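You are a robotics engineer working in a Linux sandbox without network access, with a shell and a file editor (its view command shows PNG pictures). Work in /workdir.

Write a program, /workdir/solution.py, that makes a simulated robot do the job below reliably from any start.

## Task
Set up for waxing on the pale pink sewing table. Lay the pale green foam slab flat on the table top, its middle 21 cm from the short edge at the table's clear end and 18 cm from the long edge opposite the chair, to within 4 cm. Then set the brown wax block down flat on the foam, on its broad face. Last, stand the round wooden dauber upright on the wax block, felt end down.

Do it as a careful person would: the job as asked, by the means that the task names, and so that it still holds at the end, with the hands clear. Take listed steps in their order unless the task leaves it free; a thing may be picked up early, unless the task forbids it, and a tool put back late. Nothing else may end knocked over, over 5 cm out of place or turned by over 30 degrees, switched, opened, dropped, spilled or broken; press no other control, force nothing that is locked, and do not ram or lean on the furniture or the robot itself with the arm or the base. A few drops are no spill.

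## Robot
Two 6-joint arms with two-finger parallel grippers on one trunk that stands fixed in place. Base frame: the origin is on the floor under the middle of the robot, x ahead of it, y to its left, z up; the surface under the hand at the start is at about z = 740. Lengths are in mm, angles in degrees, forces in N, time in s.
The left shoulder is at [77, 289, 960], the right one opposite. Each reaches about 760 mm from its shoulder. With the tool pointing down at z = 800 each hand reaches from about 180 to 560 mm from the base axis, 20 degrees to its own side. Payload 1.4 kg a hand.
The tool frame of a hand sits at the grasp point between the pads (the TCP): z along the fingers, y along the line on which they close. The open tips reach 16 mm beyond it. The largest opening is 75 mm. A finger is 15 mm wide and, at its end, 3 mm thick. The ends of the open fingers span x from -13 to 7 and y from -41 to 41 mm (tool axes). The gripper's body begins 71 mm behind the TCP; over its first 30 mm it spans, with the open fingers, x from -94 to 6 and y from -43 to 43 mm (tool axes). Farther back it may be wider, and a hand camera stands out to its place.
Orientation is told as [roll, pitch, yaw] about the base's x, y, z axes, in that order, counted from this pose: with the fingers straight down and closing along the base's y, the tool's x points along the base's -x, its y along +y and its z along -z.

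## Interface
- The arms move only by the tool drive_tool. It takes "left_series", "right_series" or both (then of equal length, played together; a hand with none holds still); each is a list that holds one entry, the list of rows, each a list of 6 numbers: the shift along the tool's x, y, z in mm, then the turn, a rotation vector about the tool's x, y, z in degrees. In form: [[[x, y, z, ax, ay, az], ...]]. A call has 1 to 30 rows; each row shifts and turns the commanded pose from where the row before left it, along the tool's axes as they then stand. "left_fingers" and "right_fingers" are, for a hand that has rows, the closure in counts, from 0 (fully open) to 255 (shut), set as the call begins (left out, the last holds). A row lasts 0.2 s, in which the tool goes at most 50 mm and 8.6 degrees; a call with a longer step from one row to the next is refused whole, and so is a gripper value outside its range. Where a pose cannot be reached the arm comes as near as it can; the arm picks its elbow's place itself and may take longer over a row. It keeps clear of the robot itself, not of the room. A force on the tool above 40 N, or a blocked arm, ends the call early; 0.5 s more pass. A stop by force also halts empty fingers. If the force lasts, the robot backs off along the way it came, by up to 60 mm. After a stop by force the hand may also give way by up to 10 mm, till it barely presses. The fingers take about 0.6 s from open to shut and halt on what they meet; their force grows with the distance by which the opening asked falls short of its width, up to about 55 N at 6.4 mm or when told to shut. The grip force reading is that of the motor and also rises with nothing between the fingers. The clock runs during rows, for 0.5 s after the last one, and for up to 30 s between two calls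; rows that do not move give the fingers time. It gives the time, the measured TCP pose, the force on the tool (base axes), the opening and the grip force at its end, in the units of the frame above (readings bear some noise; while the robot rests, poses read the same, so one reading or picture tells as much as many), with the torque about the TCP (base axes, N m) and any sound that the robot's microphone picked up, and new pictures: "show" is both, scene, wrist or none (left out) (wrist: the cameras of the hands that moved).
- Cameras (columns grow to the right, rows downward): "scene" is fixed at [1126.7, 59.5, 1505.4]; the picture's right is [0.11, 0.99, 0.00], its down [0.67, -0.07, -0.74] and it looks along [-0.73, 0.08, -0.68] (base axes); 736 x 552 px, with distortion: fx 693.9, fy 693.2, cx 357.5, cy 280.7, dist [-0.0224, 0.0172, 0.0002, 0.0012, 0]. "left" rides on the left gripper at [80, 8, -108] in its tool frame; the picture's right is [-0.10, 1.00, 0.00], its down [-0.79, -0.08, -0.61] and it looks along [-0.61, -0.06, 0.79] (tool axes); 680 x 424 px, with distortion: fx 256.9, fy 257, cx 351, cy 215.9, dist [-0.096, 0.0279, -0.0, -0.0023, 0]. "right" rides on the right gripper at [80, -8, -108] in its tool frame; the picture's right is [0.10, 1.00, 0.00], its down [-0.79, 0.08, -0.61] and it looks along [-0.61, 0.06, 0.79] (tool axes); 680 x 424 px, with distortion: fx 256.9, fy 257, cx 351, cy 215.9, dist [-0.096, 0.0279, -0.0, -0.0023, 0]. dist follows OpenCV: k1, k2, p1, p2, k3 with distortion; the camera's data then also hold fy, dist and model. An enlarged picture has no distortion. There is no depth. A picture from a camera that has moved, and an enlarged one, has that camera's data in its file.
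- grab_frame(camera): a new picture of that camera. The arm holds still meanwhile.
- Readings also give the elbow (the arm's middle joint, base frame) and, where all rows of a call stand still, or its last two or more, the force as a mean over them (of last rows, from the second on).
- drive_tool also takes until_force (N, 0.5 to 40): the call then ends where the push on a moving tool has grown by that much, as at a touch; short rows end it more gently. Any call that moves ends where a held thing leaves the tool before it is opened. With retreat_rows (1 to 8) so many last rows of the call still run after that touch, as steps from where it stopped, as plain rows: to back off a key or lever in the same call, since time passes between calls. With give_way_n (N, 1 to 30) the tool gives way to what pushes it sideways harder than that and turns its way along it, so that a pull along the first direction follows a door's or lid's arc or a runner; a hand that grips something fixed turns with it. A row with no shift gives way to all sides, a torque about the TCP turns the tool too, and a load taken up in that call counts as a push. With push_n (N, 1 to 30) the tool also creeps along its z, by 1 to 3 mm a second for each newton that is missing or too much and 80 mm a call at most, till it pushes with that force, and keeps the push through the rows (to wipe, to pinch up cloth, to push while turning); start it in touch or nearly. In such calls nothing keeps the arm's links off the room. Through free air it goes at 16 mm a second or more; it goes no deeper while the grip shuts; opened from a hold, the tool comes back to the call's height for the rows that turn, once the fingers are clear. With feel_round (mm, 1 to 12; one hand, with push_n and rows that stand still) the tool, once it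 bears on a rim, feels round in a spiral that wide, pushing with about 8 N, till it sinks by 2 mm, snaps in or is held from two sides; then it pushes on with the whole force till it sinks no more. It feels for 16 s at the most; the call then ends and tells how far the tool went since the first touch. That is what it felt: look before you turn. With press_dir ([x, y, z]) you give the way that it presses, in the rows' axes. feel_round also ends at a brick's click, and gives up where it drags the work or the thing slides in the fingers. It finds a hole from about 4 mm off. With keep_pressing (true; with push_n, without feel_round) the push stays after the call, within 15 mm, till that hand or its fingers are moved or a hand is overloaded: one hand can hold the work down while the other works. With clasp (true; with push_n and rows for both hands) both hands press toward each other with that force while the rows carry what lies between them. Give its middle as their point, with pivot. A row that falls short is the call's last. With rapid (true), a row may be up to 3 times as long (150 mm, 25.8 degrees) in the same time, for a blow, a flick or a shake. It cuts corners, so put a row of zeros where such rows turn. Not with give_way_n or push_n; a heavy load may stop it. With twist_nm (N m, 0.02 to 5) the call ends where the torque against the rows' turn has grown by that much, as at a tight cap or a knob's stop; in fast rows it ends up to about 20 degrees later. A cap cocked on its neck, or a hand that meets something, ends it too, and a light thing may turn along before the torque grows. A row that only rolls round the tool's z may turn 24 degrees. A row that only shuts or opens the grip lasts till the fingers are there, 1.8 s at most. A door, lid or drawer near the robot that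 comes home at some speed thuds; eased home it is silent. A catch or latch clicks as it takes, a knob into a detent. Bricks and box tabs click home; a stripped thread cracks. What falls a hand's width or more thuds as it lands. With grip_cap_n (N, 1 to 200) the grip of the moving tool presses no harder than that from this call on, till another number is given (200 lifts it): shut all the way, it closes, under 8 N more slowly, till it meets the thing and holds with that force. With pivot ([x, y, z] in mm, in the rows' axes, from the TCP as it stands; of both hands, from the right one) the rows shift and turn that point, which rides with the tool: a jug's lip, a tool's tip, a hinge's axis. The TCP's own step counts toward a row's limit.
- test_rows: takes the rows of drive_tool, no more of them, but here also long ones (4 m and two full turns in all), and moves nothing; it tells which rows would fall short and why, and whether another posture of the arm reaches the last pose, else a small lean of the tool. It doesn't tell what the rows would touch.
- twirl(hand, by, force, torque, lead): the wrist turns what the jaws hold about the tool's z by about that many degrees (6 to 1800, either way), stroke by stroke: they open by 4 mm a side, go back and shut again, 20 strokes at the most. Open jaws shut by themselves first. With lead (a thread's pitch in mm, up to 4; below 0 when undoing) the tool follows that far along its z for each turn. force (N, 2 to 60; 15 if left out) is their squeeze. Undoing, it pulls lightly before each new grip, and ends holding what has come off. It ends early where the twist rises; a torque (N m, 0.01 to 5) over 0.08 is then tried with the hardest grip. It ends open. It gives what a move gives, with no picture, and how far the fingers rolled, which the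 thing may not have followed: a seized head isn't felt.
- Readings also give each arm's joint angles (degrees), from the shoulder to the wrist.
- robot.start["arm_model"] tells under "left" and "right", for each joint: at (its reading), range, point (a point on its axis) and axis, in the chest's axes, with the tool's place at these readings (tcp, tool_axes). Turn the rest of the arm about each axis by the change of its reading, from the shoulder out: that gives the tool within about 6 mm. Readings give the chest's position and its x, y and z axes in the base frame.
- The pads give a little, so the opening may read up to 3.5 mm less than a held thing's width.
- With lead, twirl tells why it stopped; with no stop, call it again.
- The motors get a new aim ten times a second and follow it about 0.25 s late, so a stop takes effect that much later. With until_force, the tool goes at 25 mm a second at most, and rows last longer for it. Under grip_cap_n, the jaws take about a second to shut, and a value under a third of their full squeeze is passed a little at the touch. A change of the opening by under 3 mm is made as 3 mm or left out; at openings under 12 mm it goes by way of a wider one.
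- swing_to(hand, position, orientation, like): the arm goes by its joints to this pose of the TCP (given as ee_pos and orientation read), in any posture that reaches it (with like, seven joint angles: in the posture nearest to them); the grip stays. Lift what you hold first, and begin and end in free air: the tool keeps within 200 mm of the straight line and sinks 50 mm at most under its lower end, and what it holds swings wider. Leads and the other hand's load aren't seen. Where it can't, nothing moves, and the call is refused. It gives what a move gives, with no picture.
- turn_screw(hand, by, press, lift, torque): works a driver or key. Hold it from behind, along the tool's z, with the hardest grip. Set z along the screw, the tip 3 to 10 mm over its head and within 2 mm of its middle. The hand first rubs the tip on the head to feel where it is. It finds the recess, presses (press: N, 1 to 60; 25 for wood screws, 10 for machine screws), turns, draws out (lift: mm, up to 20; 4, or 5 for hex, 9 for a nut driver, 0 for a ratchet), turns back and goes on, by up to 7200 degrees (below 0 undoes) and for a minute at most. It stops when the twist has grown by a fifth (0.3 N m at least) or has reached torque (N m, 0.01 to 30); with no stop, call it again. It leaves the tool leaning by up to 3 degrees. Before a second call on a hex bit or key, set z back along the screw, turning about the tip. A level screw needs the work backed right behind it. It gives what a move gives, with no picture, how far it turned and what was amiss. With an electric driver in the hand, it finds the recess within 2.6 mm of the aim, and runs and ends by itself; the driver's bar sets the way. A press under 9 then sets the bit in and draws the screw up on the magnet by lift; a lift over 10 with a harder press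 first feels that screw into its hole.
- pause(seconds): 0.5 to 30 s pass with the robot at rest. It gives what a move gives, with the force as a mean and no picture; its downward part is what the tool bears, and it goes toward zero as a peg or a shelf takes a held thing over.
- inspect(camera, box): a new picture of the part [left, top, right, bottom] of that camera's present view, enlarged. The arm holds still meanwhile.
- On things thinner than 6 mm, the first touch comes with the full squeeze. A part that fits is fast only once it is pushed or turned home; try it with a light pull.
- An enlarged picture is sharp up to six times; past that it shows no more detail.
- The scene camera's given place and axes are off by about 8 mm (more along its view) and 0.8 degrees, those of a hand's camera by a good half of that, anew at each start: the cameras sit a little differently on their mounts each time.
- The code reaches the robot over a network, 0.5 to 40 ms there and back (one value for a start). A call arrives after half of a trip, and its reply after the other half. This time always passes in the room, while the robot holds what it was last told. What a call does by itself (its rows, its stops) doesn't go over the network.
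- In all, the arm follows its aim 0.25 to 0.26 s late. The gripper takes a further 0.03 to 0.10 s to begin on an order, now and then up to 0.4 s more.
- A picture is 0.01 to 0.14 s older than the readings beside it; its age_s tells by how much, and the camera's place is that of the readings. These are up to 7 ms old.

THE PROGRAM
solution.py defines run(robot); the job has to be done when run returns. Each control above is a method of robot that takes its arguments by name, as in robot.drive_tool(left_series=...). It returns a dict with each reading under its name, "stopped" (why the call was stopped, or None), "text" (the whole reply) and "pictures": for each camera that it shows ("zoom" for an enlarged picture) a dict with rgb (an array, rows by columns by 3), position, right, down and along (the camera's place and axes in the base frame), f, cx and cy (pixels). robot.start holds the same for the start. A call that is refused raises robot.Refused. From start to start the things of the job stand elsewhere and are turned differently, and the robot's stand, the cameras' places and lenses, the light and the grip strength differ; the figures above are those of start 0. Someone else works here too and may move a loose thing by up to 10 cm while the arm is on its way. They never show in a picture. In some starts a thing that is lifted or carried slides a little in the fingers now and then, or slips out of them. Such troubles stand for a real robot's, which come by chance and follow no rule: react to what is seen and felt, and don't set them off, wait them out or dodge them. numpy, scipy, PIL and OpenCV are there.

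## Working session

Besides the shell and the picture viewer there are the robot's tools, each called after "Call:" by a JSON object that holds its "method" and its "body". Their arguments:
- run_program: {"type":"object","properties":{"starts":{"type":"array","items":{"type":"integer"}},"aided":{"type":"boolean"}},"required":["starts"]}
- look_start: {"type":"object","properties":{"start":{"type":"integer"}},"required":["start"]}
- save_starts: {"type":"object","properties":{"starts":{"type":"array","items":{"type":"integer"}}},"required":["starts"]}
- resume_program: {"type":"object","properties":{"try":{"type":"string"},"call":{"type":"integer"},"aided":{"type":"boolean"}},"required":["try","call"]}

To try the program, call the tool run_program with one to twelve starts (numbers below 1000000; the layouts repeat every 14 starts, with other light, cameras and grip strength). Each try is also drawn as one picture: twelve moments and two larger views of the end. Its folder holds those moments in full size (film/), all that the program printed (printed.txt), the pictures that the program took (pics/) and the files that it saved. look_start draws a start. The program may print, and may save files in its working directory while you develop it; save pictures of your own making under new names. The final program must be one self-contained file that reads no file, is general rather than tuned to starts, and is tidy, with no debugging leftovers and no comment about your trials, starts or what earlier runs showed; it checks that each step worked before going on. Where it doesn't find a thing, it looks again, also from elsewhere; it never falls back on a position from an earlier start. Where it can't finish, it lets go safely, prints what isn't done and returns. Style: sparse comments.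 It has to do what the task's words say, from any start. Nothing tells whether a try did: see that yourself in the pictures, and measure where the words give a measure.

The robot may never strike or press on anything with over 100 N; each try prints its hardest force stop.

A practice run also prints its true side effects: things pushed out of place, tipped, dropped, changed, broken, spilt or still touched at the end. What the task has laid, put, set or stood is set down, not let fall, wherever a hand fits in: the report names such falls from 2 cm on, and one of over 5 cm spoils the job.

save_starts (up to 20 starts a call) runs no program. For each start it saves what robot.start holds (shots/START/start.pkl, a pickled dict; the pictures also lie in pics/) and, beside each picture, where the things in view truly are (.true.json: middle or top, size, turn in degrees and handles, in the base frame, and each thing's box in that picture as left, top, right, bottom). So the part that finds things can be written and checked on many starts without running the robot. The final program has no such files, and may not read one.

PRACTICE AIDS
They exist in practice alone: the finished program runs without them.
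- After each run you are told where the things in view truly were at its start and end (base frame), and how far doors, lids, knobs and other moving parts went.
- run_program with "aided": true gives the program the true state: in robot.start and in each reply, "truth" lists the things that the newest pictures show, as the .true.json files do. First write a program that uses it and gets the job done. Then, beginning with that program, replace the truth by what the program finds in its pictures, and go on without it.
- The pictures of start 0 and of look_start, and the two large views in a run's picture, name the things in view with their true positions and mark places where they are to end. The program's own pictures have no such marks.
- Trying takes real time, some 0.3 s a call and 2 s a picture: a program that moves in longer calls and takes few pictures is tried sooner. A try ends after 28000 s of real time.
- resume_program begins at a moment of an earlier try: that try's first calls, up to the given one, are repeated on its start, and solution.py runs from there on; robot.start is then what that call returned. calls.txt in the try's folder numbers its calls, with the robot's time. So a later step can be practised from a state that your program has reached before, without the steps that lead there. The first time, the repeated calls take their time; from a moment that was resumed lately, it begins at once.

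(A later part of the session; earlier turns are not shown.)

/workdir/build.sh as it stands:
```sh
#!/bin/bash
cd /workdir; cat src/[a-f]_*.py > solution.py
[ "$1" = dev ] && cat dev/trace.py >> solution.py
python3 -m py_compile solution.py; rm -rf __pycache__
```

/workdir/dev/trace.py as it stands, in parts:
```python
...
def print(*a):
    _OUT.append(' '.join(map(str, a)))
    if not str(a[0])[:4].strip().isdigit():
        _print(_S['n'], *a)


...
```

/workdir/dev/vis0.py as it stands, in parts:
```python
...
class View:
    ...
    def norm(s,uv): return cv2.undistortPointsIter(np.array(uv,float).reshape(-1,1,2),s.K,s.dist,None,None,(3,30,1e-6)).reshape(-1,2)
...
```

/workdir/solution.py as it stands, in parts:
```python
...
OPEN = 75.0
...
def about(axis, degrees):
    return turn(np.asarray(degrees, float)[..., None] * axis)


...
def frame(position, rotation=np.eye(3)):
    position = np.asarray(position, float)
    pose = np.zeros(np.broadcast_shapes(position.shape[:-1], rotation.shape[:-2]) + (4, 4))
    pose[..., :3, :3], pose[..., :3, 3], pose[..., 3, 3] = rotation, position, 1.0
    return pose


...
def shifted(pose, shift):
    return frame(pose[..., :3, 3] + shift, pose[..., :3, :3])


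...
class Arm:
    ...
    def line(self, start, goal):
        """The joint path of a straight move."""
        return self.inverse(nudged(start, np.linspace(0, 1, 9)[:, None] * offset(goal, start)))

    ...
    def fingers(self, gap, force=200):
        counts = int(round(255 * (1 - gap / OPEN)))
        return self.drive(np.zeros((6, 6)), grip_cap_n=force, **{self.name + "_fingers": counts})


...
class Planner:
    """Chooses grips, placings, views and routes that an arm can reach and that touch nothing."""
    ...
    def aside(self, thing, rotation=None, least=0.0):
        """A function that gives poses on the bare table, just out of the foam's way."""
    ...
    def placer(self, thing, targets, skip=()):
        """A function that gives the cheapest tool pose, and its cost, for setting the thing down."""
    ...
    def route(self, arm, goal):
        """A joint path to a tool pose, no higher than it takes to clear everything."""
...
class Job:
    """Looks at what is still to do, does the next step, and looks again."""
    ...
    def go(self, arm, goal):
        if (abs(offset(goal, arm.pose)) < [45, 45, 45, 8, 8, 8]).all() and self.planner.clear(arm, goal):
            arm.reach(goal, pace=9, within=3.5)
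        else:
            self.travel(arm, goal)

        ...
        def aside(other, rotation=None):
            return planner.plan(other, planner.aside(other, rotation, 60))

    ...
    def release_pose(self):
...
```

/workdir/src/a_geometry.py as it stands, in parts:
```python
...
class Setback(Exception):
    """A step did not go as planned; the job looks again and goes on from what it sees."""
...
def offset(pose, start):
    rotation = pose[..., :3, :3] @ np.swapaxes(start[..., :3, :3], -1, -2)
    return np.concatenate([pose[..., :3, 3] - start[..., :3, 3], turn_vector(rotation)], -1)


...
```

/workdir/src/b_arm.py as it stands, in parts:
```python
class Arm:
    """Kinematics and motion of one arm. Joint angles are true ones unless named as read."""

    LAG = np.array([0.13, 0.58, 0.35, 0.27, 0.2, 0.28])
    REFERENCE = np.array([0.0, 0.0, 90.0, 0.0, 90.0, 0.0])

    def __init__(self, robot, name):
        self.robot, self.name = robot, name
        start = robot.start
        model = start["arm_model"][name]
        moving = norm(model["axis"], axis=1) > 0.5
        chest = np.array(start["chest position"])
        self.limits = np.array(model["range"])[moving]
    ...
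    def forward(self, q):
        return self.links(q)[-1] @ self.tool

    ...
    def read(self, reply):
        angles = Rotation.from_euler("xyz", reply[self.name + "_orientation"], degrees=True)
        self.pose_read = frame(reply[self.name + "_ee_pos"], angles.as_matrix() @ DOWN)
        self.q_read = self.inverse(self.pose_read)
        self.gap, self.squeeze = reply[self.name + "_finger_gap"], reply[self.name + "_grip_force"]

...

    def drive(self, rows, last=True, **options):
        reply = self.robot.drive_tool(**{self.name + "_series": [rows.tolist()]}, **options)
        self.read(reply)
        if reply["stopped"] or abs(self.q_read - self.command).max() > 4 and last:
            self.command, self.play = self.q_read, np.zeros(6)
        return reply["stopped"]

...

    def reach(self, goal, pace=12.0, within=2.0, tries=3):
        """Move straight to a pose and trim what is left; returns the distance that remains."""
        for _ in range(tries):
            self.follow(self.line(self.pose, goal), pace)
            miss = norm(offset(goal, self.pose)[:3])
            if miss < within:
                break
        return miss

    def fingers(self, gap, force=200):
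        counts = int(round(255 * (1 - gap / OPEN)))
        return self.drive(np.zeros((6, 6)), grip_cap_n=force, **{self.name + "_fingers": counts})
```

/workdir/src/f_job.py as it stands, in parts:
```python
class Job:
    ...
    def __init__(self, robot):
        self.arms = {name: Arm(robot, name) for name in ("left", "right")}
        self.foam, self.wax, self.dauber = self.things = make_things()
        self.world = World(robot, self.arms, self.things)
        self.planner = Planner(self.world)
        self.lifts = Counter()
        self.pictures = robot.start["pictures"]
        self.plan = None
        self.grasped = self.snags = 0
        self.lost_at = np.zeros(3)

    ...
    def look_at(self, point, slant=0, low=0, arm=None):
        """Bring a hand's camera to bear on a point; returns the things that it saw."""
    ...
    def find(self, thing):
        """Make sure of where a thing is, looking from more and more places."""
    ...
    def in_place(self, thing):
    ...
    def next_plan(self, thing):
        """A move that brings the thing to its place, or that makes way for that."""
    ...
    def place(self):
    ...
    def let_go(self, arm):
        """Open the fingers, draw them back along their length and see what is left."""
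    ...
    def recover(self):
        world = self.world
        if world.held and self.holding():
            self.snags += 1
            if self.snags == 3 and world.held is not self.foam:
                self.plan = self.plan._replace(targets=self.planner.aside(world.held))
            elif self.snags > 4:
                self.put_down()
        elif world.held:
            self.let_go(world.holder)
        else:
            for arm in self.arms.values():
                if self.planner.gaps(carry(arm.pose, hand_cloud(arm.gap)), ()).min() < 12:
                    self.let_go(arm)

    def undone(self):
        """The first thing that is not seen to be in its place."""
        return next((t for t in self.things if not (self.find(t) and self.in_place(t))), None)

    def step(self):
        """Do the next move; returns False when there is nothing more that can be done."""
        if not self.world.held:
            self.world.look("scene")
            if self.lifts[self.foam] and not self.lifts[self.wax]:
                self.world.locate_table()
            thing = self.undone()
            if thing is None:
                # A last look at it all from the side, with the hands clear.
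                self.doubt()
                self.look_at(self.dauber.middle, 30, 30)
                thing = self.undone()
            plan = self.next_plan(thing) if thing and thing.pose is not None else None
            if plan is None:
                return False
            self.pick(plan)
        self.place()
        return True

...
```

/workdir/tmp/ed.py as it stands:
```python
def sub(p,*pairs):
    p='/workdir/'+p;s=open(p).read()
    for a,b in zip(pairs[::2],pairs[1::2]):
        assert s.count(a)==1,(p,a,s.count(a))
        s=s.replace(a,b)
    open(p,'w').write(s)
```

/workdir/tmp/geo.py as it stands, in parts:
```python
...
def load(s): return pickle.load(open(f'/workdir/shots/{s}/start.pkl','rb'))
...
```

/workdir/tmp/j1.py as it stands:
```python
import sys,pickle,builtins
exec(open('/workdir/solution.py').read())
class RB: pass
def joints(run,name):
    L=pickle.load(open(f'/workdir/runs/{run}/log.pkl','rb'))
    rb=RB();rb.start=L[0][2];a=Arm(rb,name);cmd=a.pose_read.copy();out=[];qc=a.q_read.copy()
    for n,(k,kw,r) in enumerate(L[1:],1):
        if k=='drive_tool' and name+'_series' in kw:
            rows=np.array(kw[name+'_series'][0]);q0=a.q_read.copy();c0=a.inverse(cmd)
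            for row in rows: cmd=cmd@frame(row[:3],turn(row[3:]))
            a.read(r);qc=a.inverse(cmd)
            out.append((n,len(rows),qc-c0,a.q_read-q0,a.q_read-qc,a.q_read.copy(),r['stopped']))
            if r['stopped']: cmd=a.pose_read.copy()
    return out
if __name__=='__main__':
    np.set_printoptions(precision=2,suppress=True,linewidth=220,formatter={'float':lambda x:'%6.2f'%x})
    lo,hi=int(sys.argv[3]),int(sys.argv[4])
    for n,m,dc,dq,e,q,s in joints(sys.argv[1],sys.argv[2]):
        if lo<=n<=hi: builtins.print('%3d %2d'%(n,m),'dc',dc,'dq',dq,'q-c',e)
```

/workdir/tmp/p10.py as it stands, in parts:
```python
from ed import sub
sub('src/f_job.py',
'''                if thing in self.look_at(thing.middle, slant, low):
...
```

View /workdir/runs/020_start2/film.png

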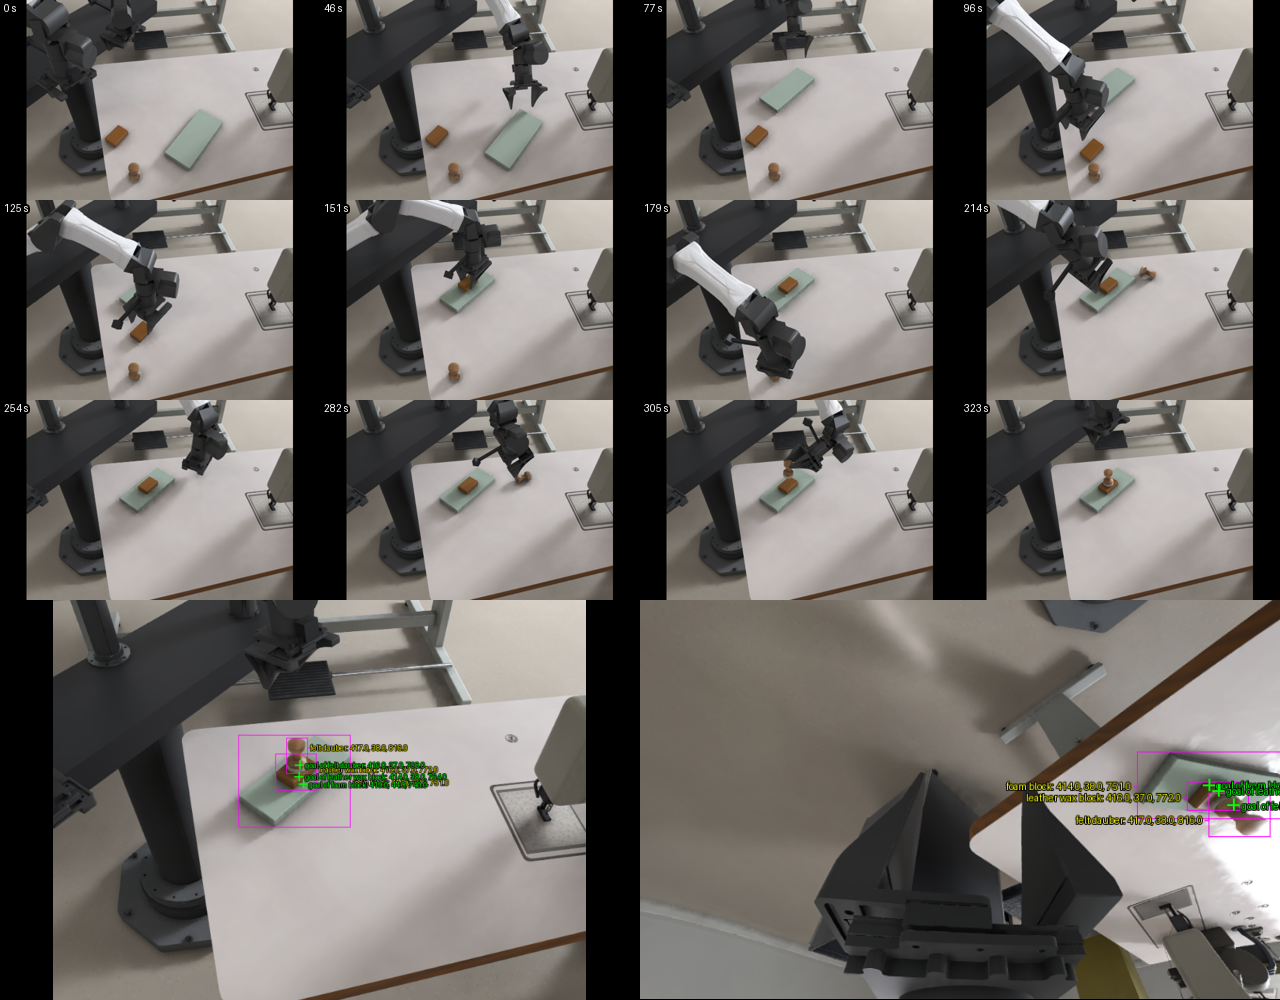

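```bash
cd /workdir && awk '$1>=98' runs/020_start2/trace.txt | grep -v ' reach ' | cut -c1-170 | grep -v 'look s' ; for s in 0 1 3 4 5 7 8; do echo == $s; grep -A6 'dauber has slipped' runs/020_start$s/trace.txt | grep look | head -2 | cut -c1-120; done
```

```text
Setback: the wax block has been moved
DROP wax block 0.29 [ 507.9 -135.5  789. ]
Setback: the wax block has slipped out
DROP dauber 0.76 [454.7 -13.  863.7]
100 192.9 fingers right (75.0,) 75.0 0.0
101 198.2 fingers right (0, 25) 0.0 11.1
Setback: the dauber has slipped out
102 200.3 fingers right (62.0,) 62.1 0.0
104 203.7 look r F [-9  0  1]/ t0 | W [-9  0  2]/0 t0 | d [ -39 -207   20]/94 t22
Setback: the arm falls short
108 209.5 travel right [398. -51. 928.] h37 l20 miss [-4.4 -1.6 -1.5 -0.4 -0.1  0.6]
109 209.5 look r F [-9  0  1]/ t0 | W [-9  0  2]/0 t0 | d [ -40 -207   20]/94 t22
111 213.5 travel right [ 442. -103.  913.] h82 l30 miss [-0.7 -1.6 -1.6 -0.4  0.4 -0.1]
112 213.5 look r F [-9  0  1]/ t0 | W [-9  0  2]/0 t0 | d [ -40 -207   20]/94 t22
114 219.4 travel right [409.  -2. 938.] h-8 l10 miss [-0.4  0.7  2.2  0.7 -0.8 -0. ]
115 219.4 look r F [-9  0  1]/ t0 | W [-9  0  1]/0 t0 | d [ -40 -208   20]/94 t22
117 223.7 travel right [360. -79. 894.] h37 l40 miss [ 4.8  3.3  4.4 -0.1  0.5  0.1]
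118 223.7 look r F [-9  0  1]/ t0 | W [-9  0  1]/0 t0 | d [ -40 -208   20]/94 t22
119 223.7 FORGET dauber
120 223.7 PICK left dauber [499. 205. 761.] h5 l0
121 226.5 fingers left (62.0,) 61.8 0.1
123 234.2 travel left [499. 205. 821.] h5 l0 miss [-1.4 -0.2 -4.2  0.1  0.3 -0.4]
124 234.2 look l f [-9  0  1]/ t0 | w [-9  0  1]/0 t0 | d [-11   3  -1]/94 t93
127 237.8 look l f [-9  0  1]/ t0 | w [-9  0  1]/0 t0 | d [-11   3  -1]/94 t93
130 241.0 look l f [-9  0  1]/ t0 | w [-9  0  1]/0 t0 | d [-11   3  -1]/94 t93
131 244.9 fingers left (0, 25) 32.0 21.9
133 247.2 look l f [-9  0  1]/ t0 | w [-9  0  1]/0 t0 | d*[-11   0  -1]/94 t94 | ih [16.1  0.   4.8] [100.  -1.   6.]
133 247.2 release [539. 197. 762.] h-130 l0
135 258.7 travel left [539. 197. 797.] h-130 l0 miss [-0.8  0.8  0.1 -0.1 -0.2  0.7]
136 258.7 look l f [-9  0  1]/ t0 | w [-9  0  1]/0 t0 | d*[-11  -1  -1]/93 t93 | ih [16.1  0.   4.8] [100.  -1.   6.]
137 258.7 release [539. 197. 762.] h-130 l0
140 263.1 look l f [-9  0  1]/ t0 | w [-9  0  1]/0 t0 | d*[-11   0  -2]/93 t93 | ih [16.1  0.   4.8] [100.  -1.   6.]
141 263.1 release [539. 197. 762.] h-130 l0
143 267.9 fingers left (62.0,) 62.0 0.1
145 271.0 look l f [-9  0  1]/ t0 | w [-9  0  1]/0 t0 | D [-11   0  -1]/94 t93
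146 271.0 PICK left dauber [527. 195. 762.] h54 l30
148 281.6 travel left [509. 171. 814.] h54 l30 miss [-1.3  0.8 -0.3 -0.   0.2  0.1]
149 281.6 look l f [-9 -1  1]/ t1 | w [-10  -1   1]/0 t0 | D [-10   1   0]/94 t93
152 284.8 look l f [-9  0  1]/ t1 | w [-10   0   1]/0 t0 | D [-10   2  -1]/94 t93
155 287.9 look l f [-9  0  1]/ t1 | w [-10   0   1]/0 t0 | D [-10   2  -1]/94 t93
156 291.6 fingers left (0, 25) 31.3 20.0
158 294.0 look l f [-9  0  1]/ t1 | w [-10   0   1]/0 t0 | D*[-7  5  0]/93 t92 | ih [-22.8  -0.   22.3] [ 91.   0. -42.]
158 294.0 release [410.  47. 847.] h69 l-65
160 304.8 travel left [410.  47. 882.] h69 l-65 miss [-0.7 -0.5  1.3  0.4 -0.3 -0.1]
161 304.8 look l f [-10   0   1]/ t1 | W [-10   0   1]/0 t0 | D*[-10  -2  -2]/1 t1 | ih [-21.9  -0.2  20.8] [ 91.   1. -42.]
162 304.8 release [409.  46. 846.] h69 l-65
164 307.4 look l f [-10   0   1]/ t1 | w [-10   0   1]/0 t0 | D*[-9 -1 -1]/1 t0 | ih [-21.8  -0.1  19.8] [ 91.   1. -41.]
165 307.4 release [409.  46. 845.] h69 l-66
167 312.6 fingers left (62.0,) 62.3 0.1
169 315.8 look l F [-10   1   1]/ t1 | W [-10   1   1]/0 t0 | D [-11   0   1]/0 t0
171 322.8 travel left [364.  45. 977.] h-7 l10 miss [ 1.   1.4 -2.6  0.3  0.2  0.3]
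172 322.8 look l F [-10   1   1]/ t1 | W [-10   1   1]/0 t0 | D [-11   0   1]/0 t0
Done.
== 0
 73 155.9 look r F [-9  2  0]/ t0 | w [-10   3   1]/0 t0 | D [-9  2  0]/0 t0
 74 155.9 look s F [-10   2   0]/ t0 | W [-10   3   1]/0 t0 | D [-10   2   0]/0 t0
== 1
 73 160.1 look r F [ 1 -3  0]/ t0 | W [ 1 -4  1]/0 t0 | D [-1 -4  2]/0 t0
 74 160.1 look s F [ 1 -3  0]/ t0 | W [ 1 -5  1]/0 t0 | D [ 0 -4  2]/0 t0
== 3
 96 198.3 look r F [ 8 -5  0]/ t0 | w [ 9 -5  1]/0 t0 | d [105 114  63]/94 t19
 97 198.3 look s F [ 8 -5  0]/ t0 | W [ 9 -5  1]/0 t0 | D [ 5 -3 -1]/94 t93
== 4
101 203.4 look r F [-4  5  0]/ t0 | w [-4  5  1]/0 t0 | D [-5  3  0]/0 t0
102 203.4 look s F [-4  5  0]/ t0 | W [-4  5  1]/0 t0 | D [-5  3  0]/0 t0
== 5
128 231.1 look r f [ 3 12  0]/ t0 | w [ 3 12  1]/0 t0 | D [22 18  0]/0 t0
129 231.1 look s F [ 3 12  0]/ t0 | W [ 3 12  1]/0 t1 | D [ 9 12  0]/0 t0
== 7
 94 182.6 look r F [12 -2  0]/ t0 | W [11 -2  1]/0 t0 | d [-33  69  20]/94 t22
 95 182.6 look s F [12 -2  0]/ t0 | W [11 -2  1]/0 t0 | D [ 9 -2 -1]/94 t93
== 8
 96 189.7 look r F [8 2 0]/ t0 | W [7 2 0]/0 t0 | D [8 1 0]/0 t0
 97 189.7 look s F [8 2 0]/ t0 | W [8 2 0]/0 t0 | D [8 2 0]/0 t0
```

```bash
cd /workdir && awk '$1>=102 && $1<=108' runs/020_start2/trace.txt | cut -c1-170; cd tmp; python3 j1.py 020_start2 right 100 112; python3 - <<'E'
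import pickle
L=pickle.load(open('/workdir/runs/020_start2/log.pkl','rb'))
for n in (103,106): print(L[n][2]['text'][:900])
E
cd ..; awk '$1>=94 && $1<=112' runs/020_start7/trace.txt | cut -c1-170
```

```text
102 200.3 fingers right (62.0,) 62.1 0.0
104 203.7 look r F [-9  0  1]/ t0 | W [-9  0  2]/0 t0 | d [ -39 -207   20]/94 t22
105 203.7 look s F [-9  0  1]/ t0 | w [-9  0  2]/0 t0 | d [ -39 -207   20]/94 t22
107 207.4 look s F [-9  0  1]/ t0 | W [-9  0  2]/0 t0 | d [ -39 -207   20]/94 t22
108 209.5 travel right [398. -51. 928.] h37 l20 miss [-4.4 -1.6 -1.5 -0.4 -0.1  0.6]
100  6 dc [  0.00   0.00   0.00   0.00   0.00   0.00] dq [ -0.02   0.05  -0.20   0.25   0.08   0.08] q-c [ -0.02  -0.25  -0.09   0.02   0.20   0.30]
101  6 dc [  0.00   0.00   0.00   0.00   0.00   0.00] dq [  0.06   0.26   0.10  -0.06  -0.09  -0.03] q-c [  0.03   0.01   0.02  -0.04   0.11   0.27]
102  6 dc [  0.00   0.00   0.00   0.00   0.00   0.00] dq [  0.01  -0.04   0.09  -0.04   0.00   0.01] q-c [  0.04  -0.03   0.10  -0.09   0.11   0.27]
103 14 dc [ -1.97   6.37 -20.56  17.73  -0.16  -2.05] dq [ -1.93   5.00 -17.18   8.69  -0.26  -2.08] q-c [  0.09  -1.40   3.49  -9.13   0.02   0.25]
106 12 dc [  9.45 -44.02  62.54 -31.14  15.94 -14.55] dq [  8.99 -41.48  57.54 -21.55  15.55 -14.34] q-c [ -0.38   1.14  -1.51   0.46  -0.38   0.46]
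108  7 dc [  0.47  -2.16   7.31 -12.12   1.46  -0.67] dq [  0.66  -2.44   8.54 -12.39   1.53  -0.69] q-c [ -0.19   0.86  -0.28   0.18  -0.30   0.43]
111 15 dc [-14.95   4.32  -0.61   1.80 -26.04 -55.50] dq [-14.60   3.22  -0.20   1.28 -25.43 -55.38] q-c [  0.15  -0.23   0.12  -0.33   0.31   0.55]
time: 203.7
left_ee_pos: [311.9, 385.3, 962.2]
left_orientation: [1.2, -3.6, -2.2]
left_contact_force: [0.3, 0.7, -1.0]
left_mean force: [0.19, 0.01, -0.43]
left_wrist_torque: [0.0, -0.04, -0.05]
left_finger_gap: 74.8
left_grip_force: 0.0
left_joint angles: [-15.8, 4.4, 0.0, 103.6, 68.3, 90.0, -17.9]
left_elbow: [98.8, 311.0, 1223.0]
right_ee_pos: [485.6, -15.5, 895.6]
right_orientation: [19.9, -6.3, 13.0]
right_contact_force: [-2.8, 0.4, -3.0]
right_mean force: [-4.79, -1.59, -3.75]
right_wrist_torque: [0.39, -0.79, -0.03]
right_finger_gap: 62.1
right_grip_force: 0.1
right_joint angles: [26.9, 66.8, 0.0, 22.0, 80.1, 72.3, 14.5]
right_elbow: [294.0, -180.8, 1063.9]
right joints allow a turn about the tool's z of: [100.0, -130.0]
chest position: [-0.0, -0.0, 959.8]
chest axes: [[1.0, 0.0, 0.0], [0.0, 1.0, 0.0], [0.0, 0.0, 1.0]]
time: 207.4
left_ee_pos: [311.9, 385.3, 962.3]
left_orientation: [1.2, -3.6, -2.2]
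left_contact_force: [0.0, -0.7, -0.5]
left_mean force: [0.02, 0.56, -0.16]
left_wrist_torque: [0.0, -0.02, 0.0]
left_finger_gap: 74.8
left_grip_force: 0.0
left_joint angles: [-15.8, 4.4, 0.0, 103.6, 68.3, 90.0, -17.9]
left_elbow: [98.8, 311.0, 1223.0]
right_ee_pos: [388.8, -54.1, 950.1]
right_orientation: [2.3, -16.5, 35.7]
right_contact_force: [6.2, 4.0, 2.1]
right_mean force: [5.94, 3.84, 2.46]
right_wrist_torque: [-0.01, 0.12, -0.01]
right_finger_gap: 62.1
right_grip_force: 0.0
right_joint angles: [35.8, 25.2, 0.0, 79.9, 58.4, 87.7, 0.1]
right_elbow: [167.0, -222.1, 1199.1]
right joints allow a turn about the tool's z of: [120.0, -120.0]
chest position: [-0.0, -0.0, 959.8]
chest axes: [[1.0, 0.0, 0.0], [0.0, 1.0, 0.0], [0.0, 0.0, 1.0]]
 94 182.6 look r F [12 -2  0]/ t0 | W [11 -2  1]/0 t0 | d [-33  69  20]/94 t22
 95 182.6 look s F [12 -2  0]/ t0 | W [11 -2  1]/0 t0 | D [ 9 -2 -1]/94 t93
 95 182.6 PICK right dauber [495. -93. 761.] h-5 l5
 96 186.2 travel right [490. -92. 821.] h-5 l5 miss [-5.  -0.3 -5.9 -0.4  0.8  0.1]
 97 186.2 look r f [12 -2  0]/ t0 | w [11 -2  1]/0 t0 | d [ 9 -2 -1]/94 t93
 98 186.2 look s F [12 -2  0]/ t0 | W [11 -2  1]/0 t0 | D [ 9 -2 -1]/94 t93
100 192.0 reach right [493. -93. 786.] h-5 l5 miss [ 0.7 -0.1 -1.9  0.  -0.2  0.2] F [-1.5, 1.0, 2.1]
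101 192.0 look r f [12 -2  0]/ t0 | w [11 -2  1]/0 t0 | d [ 9 -2 -1]/94 t93
102 192.0 look s F [12 -2  0]/ t0 | W [11 -2  1]/0 t0 | d [ 9 -2 -1]/94 t93
103 192.0 look s F [12 -2  0]/ t0 | W [11 -2  1]/0 t0 | d [ 9 -2 -1]/94 t93
104 196.2 travel right [ 413. -126.  908.] h26 l20 miss [ 1.1 -2.1 -0.8 -0.4  0.3 -0.4]
105 196.2 look r F [12 -2  0]/ t0 | W [11 -2  1]/0 t0 | d [ 9 -2 -1]/94 t93
106 196.2 look s F [12 -2  0]/ t0 | W [11 -2  1]/0 t0 | D [ 9 -2 -1]/94 t93
106 196.2 PICK right dauber [495. -93. 761.] h-5 l5
107 200.2 travel right [490. -92. 821.] h-5 l5 miss [-2.1  2.5  1.8  0.5  0.2  0.5]
108 200.2 look r f [12 -2  0]/ t0 | W [11 -2  0]/0 t0 | D [10 -2  0]/94 t93
109 200.2 look s F [12 -2  0]/ t0 | W [11 -2  0]/0 t0 | D [10 -2  0]/94 t93
110 203.7 reach right [494. -92. 787.] h-5 l5 miss [ 1.   0.3 -0.1  0.2 -0.2 -0.4] F [-0.6, 0.7, 0.3]
111 203.7 look r f [12 -2  0]/ t0 | w [11 -2  0]/0 t0 | d [10 -2  0]/94 t93
112 203.7 look s F [12 -2  0]/ t0 | W [11 -2  0]/0 t0 | d [10 -2  0]/94 t93
```

```bash
cd /workdir/tmp && cat > j3.py <<'E'
from j1 import *
import glob,os
np.set_printoptions(precision=1,suppress=True,linewidth=220,formatter={'float':lambda x:'%5.1f'%x})
for run in sorted(glob.glob('/workdir/runs/*/log.pkl')):
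    run=run.split('/')[-2]
    for name in('left','right'):
        try: J=joints(run,name)
        except Exception as e: continue
        k=0
        for i,(n,m,dc,dq,e,q,s) in enumerate(J):
            if abs(e).max()>3.2 and m<30 and k<3:
                k+=1;builtins.print(run,name[0],n,'e',e,'q',q,'next',J[i+1][4] if i+1<len(J) else '',(s or '')[:20])
builtins.print(Arm.__init__ and '')
E
python3 j3.py | cut -c1-200 | head -50; python3 - <<'E'
import pickle
L=pickle.load(open('/workdir/runs/020_start2/log.pkl','rb'));print(L[0][2]['arm_model']['right']['range'])
E
```

```text
008_start4 l 72 e [ -0.2  -1.3   2.6  -6.7  -0.3  -0.0] q [ 46.2  67.8  20.2  83.6  88.5 -63.3] next [ -0.1  -1.3   5.8  -8.5  -0.3  -0.1] 
008_start4 l 74 e [ -0.1  -1.3   5.8  -8.5  -0.3  -0.1] q [ 46.2  67.6  22.1  83.0  88.6 -63.4] next [ -0.1  -2.6   7.6  -9.4  -0.2   0.0] 
008_start4 l 76 e [ -0.1  -2.6   7.6  -9.4  -0.2   0.0] q [ 46.3  68.4  23.1  82.6  88.7 -63.2] next [  0.1   1.1   0.5  -0.4  -0.0   0.1] 
009_start0 l 35 e [  0.3  -1.8  -0.6  -3.5  -0.7   0.1] q [ 40.3  20.3 149.6 -33.0 105.0  22.7] next [  0.6  -1.4  -1.1  -3.9  -0.9   0.2] 
009_start0 l 36 e [  0.6  -1.4  -1.1  -3.9  -0.9   0.2] q [ 40.6  20.7 149.1 -33.4 104.8  22.7] next [ -2.9  12.0  -4.1 -10.1  -2.0  -2.6] 
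009_start0 l 37 e [ -2.9  12.0  -4.1 -10.1  -2.0  -2.6] q [ 41.2  14.5 152.3 -27.6 106.2  23.4] next [  2.0  19.9  -5.3 -20.1   1.0  -1.2] 
009_start10 l 51 e [  4.8   5.2  -8.1   3.6   0.2   4.9] q [ 34.8  46.6  74.6  53.8  85.8 -40.4] next [  0.0  -0.1   0.1  -0.1   0.1   0.0] stopped in row 8 (le
009_start11 r 79 e [-24.9 -17.4  42.0 -23.2  -3.8 -24.8] q [ 24.1  44.1  77.4  50.6  83.8 -34.1] next [ -0.0  -0.0   0.0  -0.0  -0.0  -0.0] stopped in row 5 (ri
009_start6 l 31 e [ -0.1  -2.1  -0.4  -3.6  -0.5   0.2] q [  9.2  22.5 140.6 -15.0  69.5 -30.2] next [ -1.0  -1.9  -0.9  -3.0   0.7   0.0] 
009_start6 l 59 e [ -1.1  -3.5  -0.5   2.0  -3.3   0.7] q [  4.5  29.3 123.4   7.2  57.3 -54.6] next [ -2.2   0.2   2.9  -3.3  -3.3  -0.4] 
009_start6 l 60 e [ -2.2   0.2   2.9  -3.3  -3.3  -0.4] q [ -2.6  21.6 125.8  15.9  54.5 -62.1] next [ -4.1  -0.6   4.4  -3.7  -3.8  -4.3] 
009_start9 l 216 e [ -0.1  -1.8   3.4  -1.7  -0.4   0.5] q [ 24.2  62.0  31.4  70.8 102.0  42.2] next [ -0.2   0.7  -0.1   0.8   0.5   0.4] 
010_start9 l 164 e [ -1.0  -1.8  -3.7   5.2   1.2   0.5] q [ 21.9  83.3  17.2  82.3  70.1 -76.9] next [ -1.5  -3.7  -4.0   6.8   3.0   1.7] 
010_start9 l 165 e [ -1.5  -3.7  -4.0   6.8   3.0   1.7] q [ 22.3  83.0  17.9  82.0  70.8 -77.5] next [ -2.0  -4.7  -3.9   6.9   4.4   1.3] 
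010_start9 l 166 e [ -2.0  -4.7  -3.9   6.9   4.4   1.3] q [ 22.3  83.1  18.0  82.1  70.8 -78.3] next [ -3.2  -4.6  -5.4   7.8   6.5   1.5] 
012_start0 r 25 e [-11.9  25.9 -43.5  14.8   5.9  11.9] q [ 15.6  59.6  63.3  27.0  69.8 -29.2] next [  0.0  -0.1   0.2  -0.3   0.1   0.0] stopped in row 4 (ri
012_start9 l 25 e [  0.1  44.6 -72.5  29.7   0.0   0.2] q [ 18.0  54.3  73.8  20.8  73.8 -19.2] next [ -0.0  -0.0  -0.0   0.1  -0.1  -0.0] stopped in row 3 (le
012_start9 l 150 e [ 11.6  23.6 -44.0   9.9  36.1  42.6] q [ 22.1  40.7  99.6  -3.9  94.1   8.5] next [  0.1   0.0  -0.1   0.1   0.0   0.1] stopped in row 4 (le
014_start9 l 38 e [  0.1  -2.8  -0.2  -3.3   1.2  -0.4] q [ 26.2  70.6  47.8  20.3 106.7  24.6] next [ -0.1   1.6  -0.3   1.0   0.1   0.1] stopped in row 1 (le
015_start8 l 122 e [  1.1  -8.0  13.8  -2.4  -4.0 -14.7] q [ 13.1  39.2  91.6  35.4  73.8 -44.9] next [  1.0  -8.0  13.2  -1.8  -4.4 -14.1] stopped in row 3 (le
015_start8 l 123 e [  1.0  -8.0  13.2  -1.8  -4.4 -14.1] q [ 13.1  39.9  90.9  35.9  74.0 -44.0] next [  0.0  -1.7   0.6   0.6  -0.7  -0.2] stopped in row 2 (le
015_start8 l 243 e [ -1.8  -5.6   7.7   7.5 -10.5 -18.7] q [  5.7  32.4 112.4   7.2  53.9 -46.4] next [ -0.2  -0.5   0.7   0.6  -0.5  -0.5] stopped in row 2 (le
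015_start9 l 16 e [ -0.2  -3.2  -0.2   5.4   0.1   0.8] q [ 20.0  82.1  20.2  64.5  80.2 -19.0] next [  0.0  -7.9   3.3   8.9   1.8   2.2] 
015_start9 l 17 e [  0.0  -7.9   3.3   8.9   1.8   2.2] q [ 20.2  83.9  17.1  65.9  81.3 -18.9] next [ -0.6  -7.7   3.1   6.4   2.4   1.2] 
015_start9 l 18 e [ -0.6  -7.7   3.1   6.4   2.4   1.2] q [ 19.5  84.2  16.9  63.4  81.9 -20.0] next [ -1.2  -4.2   1.2   3.8   3.9   0.6] 
016_start43 r 48 e [-11.9  -8.5  14.5  -5.5  -4.1 -11.0] q [ 39.9  48.5  69.9  38.4  92.7  -0.5] next [  0.1   0.0  -0.0   0.0  -0.0  -0.0] stopped in row 10 (r
016_start48 r 54 e [ -0.0  -3.3   0.0   2.5  -1.7  -0.1] q [ 51.4  33.5 123.4 -21.0 101.2   4.9] next [  0.3  -2.0  -0.2  -1.0  -0.0   0.0] 
019_start48 l 152 e [  0.1  -5.3  11.7  -6.3   0.1   0.2] q [ 26.5  63.9  25.7  87.3  91.7  23.1] next [  1.0  -7.3  10.5  -2.1   0.5   1.2] 
019_start48 l 153 e [  1.0  -7.3  10.5  -2.1   0.5   1.2] q [ 26.5  65.3  24.3  87.8  91.7  22.9] next [  0.9  -3.2   0.0   3.4   0.6   1.4] 
019_start48 l 154 e [  0.9  -3.2   0.0   3.4   0.6   1.4] q [ 25.6  72.0  13.8  89.7  91.3  22.2] next [  0.8  -4.0   3.2   1.4   0.2   1.1] 
020_start1 r 70 e [ -0.1   2.3  -5.7   0.5   0.2  -0.2] q [ 53.8  75.5  13.8  87.8  98.0 -26.4] next [ -0.1   2.4  -5.7   0.6   0.2  -0.2] 
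020_start1 r 71 e [ -0.1   2.4  -5.7   0.6   0.2  -0.2] q [ 53.8  75.6  13.8  87.9  98.0 -26.4] next [ -0.1  -5.3  12.4  -7.7   0.1  -0.1] 
020_start1 r 72 e [ -0.1  -5.3  12.4  -7.7   0.1  -0.1] q [ 54.5  65.8  26.2  86.7  97.8 -25.3] next [  0.3   0.8  -0.5   0.3   0.5  -0.1] 
020_start2 r 103 e [  0.1  -1.4   3.5  -9.1   0.0   0.2] q [ 26.9  66.7  22.4  80.0  72.2  14.5] next [ -0.4   1.1  -1.5   0.5  -0.4   0.5] 
020_start3 r 93 e [ -0.1  -1.6   3.2  -1.5  -0.2  -0.1] q [ 47.5  72.7  22.2  87.4 101.3   1.3] next [ -0.1  -1.9   2.8  -1.4  -0.1  -0.1] 
020_start3 r 95 e [ -0.3  -1.9   4.7  -2.1  -0.2  -0.5] q [ 48.5  68.8  20.9  88.3 101.2   2.2] next [  0.3   0.7  -0.3   0.4   0.3  -0.4] 
020_start4 r 97 e [ -0.1   1.3  -3.8   1.9  -0.3  -0.2] q [ 36.0  79.1  15.3  87.1  87.0 -25.3] next [ -0.0   0.8  -1.8   1.0  -0.1  -0.0] 
020_start7 r 90 e [  0.0  -1.8   4.8  -2.5   0.1  -0.0] q [ 37.9  75.6  22.8  87.0  96.9  18.9] next [ -0.0  -2.0   4.1  -2.1  -0.0   0.0] 
020_start7 r 91 e [ -0.0  -2.0   4.1  -2.1  -0.0   0.0] q [ 37.8  75.4  22.2  87.4  96.8  18.9] next [  0.0  -1.9   3.9  -2.0  -0.1  -0.0] 
020_start7 r 92 e [  0.0  -1.9   3.9  -2.0  -0.1  -0.0] q [ 37.8  75.5  22.0  87.5  96.7  18.9] next [ -0.2  -1.7   5.5  -2.7  -0.0  -0.4] 

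[[-148.0, 173.0], [-88.0, 118.0], [0.0, 0.0], [2.0, 175.0], [-88.0, 88.0], [2.0, 178.0], [-118.0, 118.0]]
```

```bash
cd /workdir/tmp && python3 - <<'E'
from ed import sub
s=open('/workdir/src/b_arm.py').read()
a=s.index('    def drive(self');b=s.index('    def reach(self')
s=s[:a]+'''    def drive(self, commands, **options):
        poses = self.forward(np.vstack([self.command, commands]))
        rows = offset(inv(poses[:-1]) @ poses[1:], np.eye(4)).round(5)
        reply = self.robot.drive_tool(**{self.name + "_series": [rows.tolist()]}, **options)
        self.read(reply)
        self.command = commands[-1]
        if reply["stopped"]:
            self.command, self.play = self.q_read, np.zeros(6)
        return reply["stopped"]

    def follow(self, path, pace):
        """Run along a joint path at up to pace mm a row, leading each joint by its friction."""
        path = np.vstack([self.q_read, path[1:] - self.error])
        path = np.clip(path, self.limits[:, 0] - 1, self.limits[:, 1] + 1)
        poses = self.forward(path)
        steps = offset(poses[1:], poses[:-1])
        effort = np.maximum(norm(steps[:, :3], axis=1), 6 * norm(steps[:, 3:], axis=1)) / pace
        effort = np.r_[0, np.cumsum(effort + 1e-6)]
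        sag = self.q_read - self.command + self.LAG * self.play
        # More than a little sag means that the arm was held back; that will not last.
        excess = sag - np.clip(sag, -self.SAG, self.SAG)
        shares = np.linspace(0, 1, int(1.25 * effort[-1] + abs(excess).max()) + 5)[1:]
        shares = (shares + shares ** 2 * (3 - 2 * shares)) / 2
        aims = np.array([np.interp(shares * effort[-1], effort, joint) for joint in path.T]).T
        commands, last = [], self.q_read
        for aim, share in zip(aims, shares):
            self.play = np.clip(self.play + (aim - last) / 0.15, -1, 1)
            commands.append(aim + self.LAG * self.play - sag + share * excess)
            last = aim
        commands += commands[-1:] * 2
        for first in range(0, len(commands), 30):
            stopped = self.drive(commands[first:first + 30])
            if stopped:
                raise Setback(stopped)

'''+s[b:]
open('/workdir/src/b_arm.py','w').write(s)
sub('src/b_arm.py','''        return self.drive(np.zeros((6, 6)), grip_cap_n''','''        self.drive([self.command] * 6, grip_cap_n''',
'''    REFERENCE =''','''    SAG = 2.5
    REFERENCE =''')
sub('src/f_job.py','''        self.plan = None
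        self.grasped = self.snags = 0
''','''        self.plan = self.fallen = None
        self.grasped = self.snags = self.dead_ends = 0
''','''        elif world.held:
            self.let_go(world.holder)
''','''        elif world.held:
            self.fallen = world.held
            self.let_go(world.holder)
''','''        """The first thing that is not seen to be in its place."""
        return next((t for t in self.things if not (self.find(t) and self.in_place(t))), None)
''','''        """The first thing that is not seen to be in its place, or that fell there."""
        return next((t for t in self.things
                     if not (self.find(t) and self.in_place(t)) or t is self.fallen), None)
''','''            plan = self.next_plan(thing) if thing and thing.pose is not None else None
            if plan is None:
                return False
''','''            if thing is None or self.dead_ends == 3:
                return False
            self.fallen = None
            plan = None if thing.pose is None else self.next_plan(thing)
            if plan is None:
                self.dead_ends += 1
                if thing.pose is not None:
                    self.look_at(thing.middle, 30 * (-1) ** self.dead_ends, 10)
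                raise Setback(f"no way to get at the {thing.name}")
''')
E
cd ..; for s in 0 1 2 3 4 5 7 8; do echo == $s; grep -A6 'wax block has slipped' runs/020_start$s/trace.txt | grep look | head -2 | cut -c1-120; done
```

```text
== 0
 52 111.9 look l F [-9  3  0]/ t0 | W [-10   3   1]/0 t0 | D [-8  3  0]/0 t0
 53 111.9 look s F [-9  3  0]/ t0 | W [-10   3   1]/0 t0 | D [-8  3  0]/0 t0
== 1
 53 116.8 look r F [ 2 -2  0]/ t0 | W [ 2 -2  1]/0 t0 | d [-2 -4  0]/0 t0
 54 116.8 look s F [ 2 -2  0]/ t0 | W [ 2 -4  1]/0 t0 | D [-2 -5  0]/0 t0
== 2
 60 128.4 look r F [-8  0  0]/ t0 | W [-8 -1  0]/0 t0 | d [-8 -1  0]/0 t0
 61 128.4 look s f [-8  0  0]/ t0 | W [-8 -1  0]/0 t0 | D [-7  0  0]/0 t0
== 3
 53 115.8 look r F [10 -3  0]/ t0 | w [-22   6  11]/36 t0 | d [ 5 -7  0]/0 t0
 54 115.8 look s F [10 -4  0]/ t0 | W [14 -2  6]/36 t13 | D [ 5 -7  0]/0 t0
== 4
 58 123.3 look l F [-5  5  0]/ t0 | W [-3  4 -4]/16 t12 | D [-4  4  0]/0 t0
 59 123.3 look s F [-4  5  0]/ t0 | W [-3  5  1]/16 t15 | D [-4  4  0]/0 t0
== 5
 30  72.6 look l F [ 5 12  0]/ t0 | W [ 4 10  0]/0 t0 | D [ 9 12  0]/0 t0
 31  72.6 look s F [ 6 12  0]/ t0 | W [ 3 10  0]/0 t0 | D [ 9 12  0]/0 t0
== 7
 52 111.6 look r f [14 -1  0]/ t0 | W [11  0  0]/0 t0 | d [12 -2  0]/0 t0
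 53 111.6 look s F [14 -1  0]/ t0 | W [12  0  0]/0 t0 | D [12 -2  0]/0 t0
== 8
 53 116.2 look l F [6 1 0]/ t0 | w [  3   6 -12]/17 t0 | D [6 2 0]/0 t1
 54 116.2 look s F [6 1 0]/ t0 | W [ 3  1 -4]/17 t15 | D [6 2 0]/0 t1
```

```bash
cd /workdir && cat > dev/e12.py <<'E'


# practice only: the hand leaves the wax on a narrow face, and lets go of the foam on the way
_place = Job.place
_rng = []


def place(j):
    w = j.world; arm, t = w.holder, w.held
    if not _rng: _rng.append(np.random.default_rng(int(w.scene[0, 3] * 1000)))
    rng = _rng[0]
    if j.lifts[t] == 1 and not j.snags and t is j.foam:
        arm.reach(shifted(arm.pose, 20 * Z), pace=7, tries=1)
        path = j.planner.route(arm, shifted(j.release_pose(), 35 * Z))
        share = rng.uniform(0.3, 1.0)
        arm.follow(path[:9 + int(25 * share) + 1], 22)
        print('DROP', t.name, round(share, 2), arm.pose[:3, 3])
        arm.fingers(OPEN); arm.fingers(4)
        j.snags = 1
    if j.lifts[t] == 1 and not j.snags and t is j.wax:
        t.pose = arm.pose @ w.in_hand
        ax = t.pose[:3, MODE]
        opts = [j.planner.placer(t, j.planner.aside(t, about(ax, a) @ t.pose[:3, :3])())(arm, arm.pose) for a in ANG]
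        c, pose = min(opts, key=lambda o: o[0])
        print('EDGE', c)
        if np.isfinite(c):
            arm.reach(shifted(arm.pose, 20 * Z), pace=7, tries=1)
            j.go(arm, shifted(pose, 30 * Z)); arm.reach(shifted(pose, 2 * Z), 5)
            arm.fingers(OPEN); arm.follow(arm.line(arm.pose, arm.pose @ frame(-60 * Z)), 8); arm.fingers(0, 25)
            j.snags = 1
    _place(j)


Job.place = place
MODE, ANG = 1, (-85, 85)
E
./build.sh dev; cat dev/e12.py >> solution.py
```

```text
(no output)
```

Call:
{"method": "run_program", "body": {"starts": [1,2,8,9], "aided": true}}

```text
start 1: the program ran to its end; ended at 199 s after 108 calls; force stops 0; side effects: none; picture: runs/021_start1/film.png
truly, at the start (base frame, mm): foam block middle [673.0, 28.0, 751.0]; second sewing table top top [523.0, 297.0, 740.0], turned -135.0 degrees; leather wax block middle [495.0, -92.0, 751.0], turned 37.0 degrees; felt dauber middle [559.0, -209.0, 773.0], turned -84.0 degrees
truly, at the end (base frame, mm): foam block middle [416.0, 111.0, 751.0]; second sewing table top top [523.0, 297.0, 740.0], turned -135.0 degrees; leather wax block middle [416.0, 113.0, 772.0], turned 38.0 degrees; felt dauber middle [417.0, 115.0, 816.0], turned -84.0 degrees
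23 DROP foam slab 0.94 [385.4 215.7 848.9]
25 Setback: the foam slab has slipped out
66 EDGE inf
108 Done.

start 2: the program ran to its end; ended at 212 s after 109 calls; force stops 0; side effects: none; picture: runs/021_start2/film.png
truly, at the start (base frame, mm): foam block middle [673.0, -43.0, 751.0]; second sewing table top top [523.0, 226.0, 740.0], turned -135.0 degrees; leather wax block middle [463.0, -194.0, 751.0], turned 91.0 degrees; felt dauber middle [598.0, -264.0, 773.0], turned -159.0 degrees
truly, at the end (base frame, mm): foam block middle [414.0, 42.0, 751.0]; second sewing table top top [523.0, 226.0, 740.0], turned -135.0 degrees; leather wax block middle [413.0, 41.0, 772.0], turned 91.0 degrees; felt dauber middle [413.0, 41.0, 816.0], turned -158.0 degrees
24 DROP foam slab 0.38 [555.6  79.1 786.7]
26 Setback: the foam slab has slipped out
65 EDGE inf
109 Done.

start 8: the program ran to its end; ended at 225 s after 126 calls; force stops 0; side effects: none; picture: runs/021_start8/film.png
truly, at the start (base frame, mm): foam block middle [638.0, 63.0, 751.0]; second sewing table top top [488.0, 332.0, 740.0], turned -135.0 degrees; leather wax block middle [462.0, -32.0, 751.0], turned 133.0 degrees; felt dauber middle [583.0, -171.0, 773.0], turned 148.0 degrees
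truly, at the end (base frame, mm): foam block middle [381.0, 146.0, 751.0]; second sewing table top top [488.0, 332.0, 740.0], turned -135.0 degrees; leather wax block middle [381.0, 144.0, 772.0], turned 135.0 degrees; felt dauber middle [382.0, 146.0, 816.0], turned 149.0 degrees
23 DROP foam slab 0.65 [449.9 243.2 888.6]
25 Setback: the foam slab has slipped out
63 EDGE inf
66    STOP stopped in row 6 (left hand): the held thing left the tool; the commanded pose is now the measured one
66 Setback: stopped in row 6 (left hand): the held thing left the tool; the commanded pose is now the measured one
126 Done.

start 9: the program ran to its end; ended at 231 s after 126 calls; force stops 0; side effects: none; picture: runs/021_start9/film.png
truly, at the start (base frame, mm): foam block middle [638.0, -8.0, 751.0]; second sewing table top top [488.0, 262.0, 740.0], turned -135.0 degrees; leather wax block middle [431.0, -145.0, 751.0], turned -7.0 degrees; felt dauber middle [564.0, -201.0, 773.0], turned 107.0 degrees
truly, at the end (base frame, mm): foam block middle [377.0, 71.0, 751.0]; second sewing table top top [488.0, 262.0, 740.0], turned -135.0 degrees; leather wax block middle [379.0, 69.0, 772.0], turned -6.0 degrees; felt dauber middle [379.0, 69.0, 816.0], turned 108.0 degrees
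29 DROP foam slab 0.67 [452.  151.7 800.9]
31 Setback: the foam slab has slipped out
67 Setback: the wax block has been moved
77 EDGE inf
126 Done.
```

```bash
cd /workdir && sed -i 's/^MODE, ANG = .*/MODE, ANG = 0, (-72, 72)/; s/if j.lifts\[t\] == 1 and not j.snags and t is j.foam/if False/; s/arm.fingers(OPEN); arm.follow(arm.line(arm.pose, arm.pose @ frame(-60/arm.fingers(OPEN); arm.follow(arm.line(arm.pose, arm.pose @ frame(-60/' dev/e12.py && ./build.sh dev; cat dev/e12.py >> solution.py; awk '$1>=60 && $1<=76' runs/021_start8/trace.txt | cut -c1-170
```

```text
 60 117.2 look s F [5 2 0]/ t0 | W [5 3 0]/0 t0 | D [6 3 0]/0 t1
 61 120.1 reach left [463. -24. 762.] h-47 l15 miss [-1.1  0.2 -0.2  0.1  0.4  0. ] F [-5.7, 4.7, 0.9]
 62 120.1 look l f [5 2 0]/ t0 | W [5 3 0]/0 t0 | d [6 3 0]/0 t1
 63 123.7 fingers left (0, 25) 44.6 23.3
 64 126.0 reach left [464. -27. 782.] h-47 l15 miss [-3.2  2.6 -6.8  0.6  0.7  0.1] F [3.4, -3.9, -2.5]
 65 126.0 look l f [5 2 0]/ t0 | W*[5 3 1]/1 t0 | D [6 3 0]/0 t1 | ih [-1.1  0.1 10.6] [ 27.   0. -96.]
 65 126.0 release [384. 151. 783.] h-46 l16
 67 130.2 fingers left (70.0,) 69.6 0.0
 69 133.3 look l f [5 2 0]/ t0 | W [5 3 0]/0 t0 | D [6 3 0]/0 t1
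 70 133.3 look s F [5 2 0]/ t0 | W [5 3 0]/0 t0 | D [6 3 0]/0 t1
 70 133.3 PICK left wax block [454.  13. 761.] h-46 l5
 72 138.9 reach left [450.  16. 821.] h-46 l5 miss [ 0.2 -0.6 -1.1 -0.2  0.  -0. ] F [1.8, 0.9, 0.3]
 73 138.9 look l f [5 2 0]/ t0 | W [5 3 0]/0 t0 | D [6 3 0]/0 t1
 74 138.9 look s F [5 2 0]/ t0 | W [5 3 0]/0 t0 | D [6 3 0]/0 t1
 75 141.8 reach left [452.  14. 786.] h-46 l5 miss [-0.2  0.1  2.3  0.2 -0.3  0.2] F [-0.9, 1.5, 1.1]
 76 141.8 look l f [5 2 0]/ t0 | W [5 3 0]/0 t0 | d [6 3 0]/0 t1
```

Call:
{"method": "run_program", "body": {"starts": [1,2,8], "aided": true}}

```text
start 1: the program ran to its end; ended at 170 s after 91 calls; force stops 0; side effects: none; picture: runs/022_start1/film.png
truly, at the start (base frame, mm): foam block middle [673.0, 28.0, 751.0]; second sewing table top top [523.0, 297.0, 740.0], turned -135.0 degrees; leather wax block middle [495.0, -92.0, 751.0], turned 37.0 degrees; felt dauber middle [559.0, -209.0, 773.0], turned -84.0 degrees
truly, at the end (base frame, mm): foam block middle [411.0, 113.0, 751.0]; second sewing table top top [523.0, 297.0, 740.0], turned -135.0 degrees; leather wax block middle [411.0, 115.0, 772.0], turned 37.0 degrees; felt dauber middle [411.0, 116.0, 816.0], turned -83.0 degrees
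50 EDGE inf
91 Done.

start 2: the program ran to its end; ended at 165 s after 86 calls; force stops 0; side effects: none; picture: runs/022_start2/film.png
truly, at the start (base frame, mm): foam block middle [673.0, -43.0, 751.0]; second sewing table top top [523.0, 226.0, 740.0], turned -135.0 degrees; leather wax block middle [463.0, -194.0, 751.0], turned 91.0 degrees; felt dauber middle [598.0, -264.0, 773.0], turned -159.0 degrees
truly, at the end (base frame, mm): foam block middle [416.0, 38.0, 751.0]; second sewing table top top [523.0, 226.0, 740.0], turned -135.0 degrees; leather wax block middle [415.0, 37.0, 772.0], turned 91.0 degrees; felt dauber middle [415.0, 37.0, 816.0], turned -158.0 degrees
46 EDGE inf
86 Done.

start 8: the program ran to its end; ended at 172 s after 94 calls; force stops 0; side effects: none; picture: runs/022_start8/film.png
truly, at the start (base frame, mm): foam block middle [638.0, 63.0, 751.0]; second sewing table top top [488.0, 332.0, 740.0], turned -135.0 degrees; leather wax block middle [462.0, -32.0, 751.0], turned 133.0 degrees; felt dauber middle [583.0, -171.0, 773.0], turned 148.0 degrees
truly, at the end (base frame, mm): foam block middle [379.0, 146.0, 751.0]; second sewing table top top [488.0, 332.0, 740.0], turned -135.0 degrees; leather wax block middle [377.0, 146.0, 772.0], turned 132.0 degrees; felt dauber middle [378.0, 147.0, 816.0], turned 158.0 degrees
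49 EDGE inf
67 Setback: the dauber has been moved
94 Done.
```

```bash
cd /workdir && cat > dev/e13.py <<'E'


# practice only: the wax is first stood on a narrow face
_next, _grips = Job.next_plan, Planner.grips
_ONCE = []


def grips(P, t):
    if t is not P.wax or _ONCE or not LONG: return _grips(P, t)
    keep = t.pose; t.pose = keep @ frame(0 * Z, about(Z, 90))
    try: return _grips(P, t)
    finally: t.pose = keep


def next_plan(j, t):
    if t is j.wax and not j.lifts[t]:
        del _ONCE[:]
        j.planner.opening[t] = OPEN
        for a in (-88, 88):
            p = j.planner.plan(t, j.planner.aside(t, about(t.pose[:3, 0 if LONG else 1], a) @ t.pose[:3, :3]))
            if p: break
        print('EDGE', bool(p))
        if p: return p
    if t is j.wax: _ONCE.append(1); j.planner.opening[t] = 70.0
    return _next(j, t)


Job.next_plan, Planner.grips = next_plan, grips
LONG = False
E
./build.sh dev; cat dev/e13.py >> solution.py
```

```text
(no output)
```

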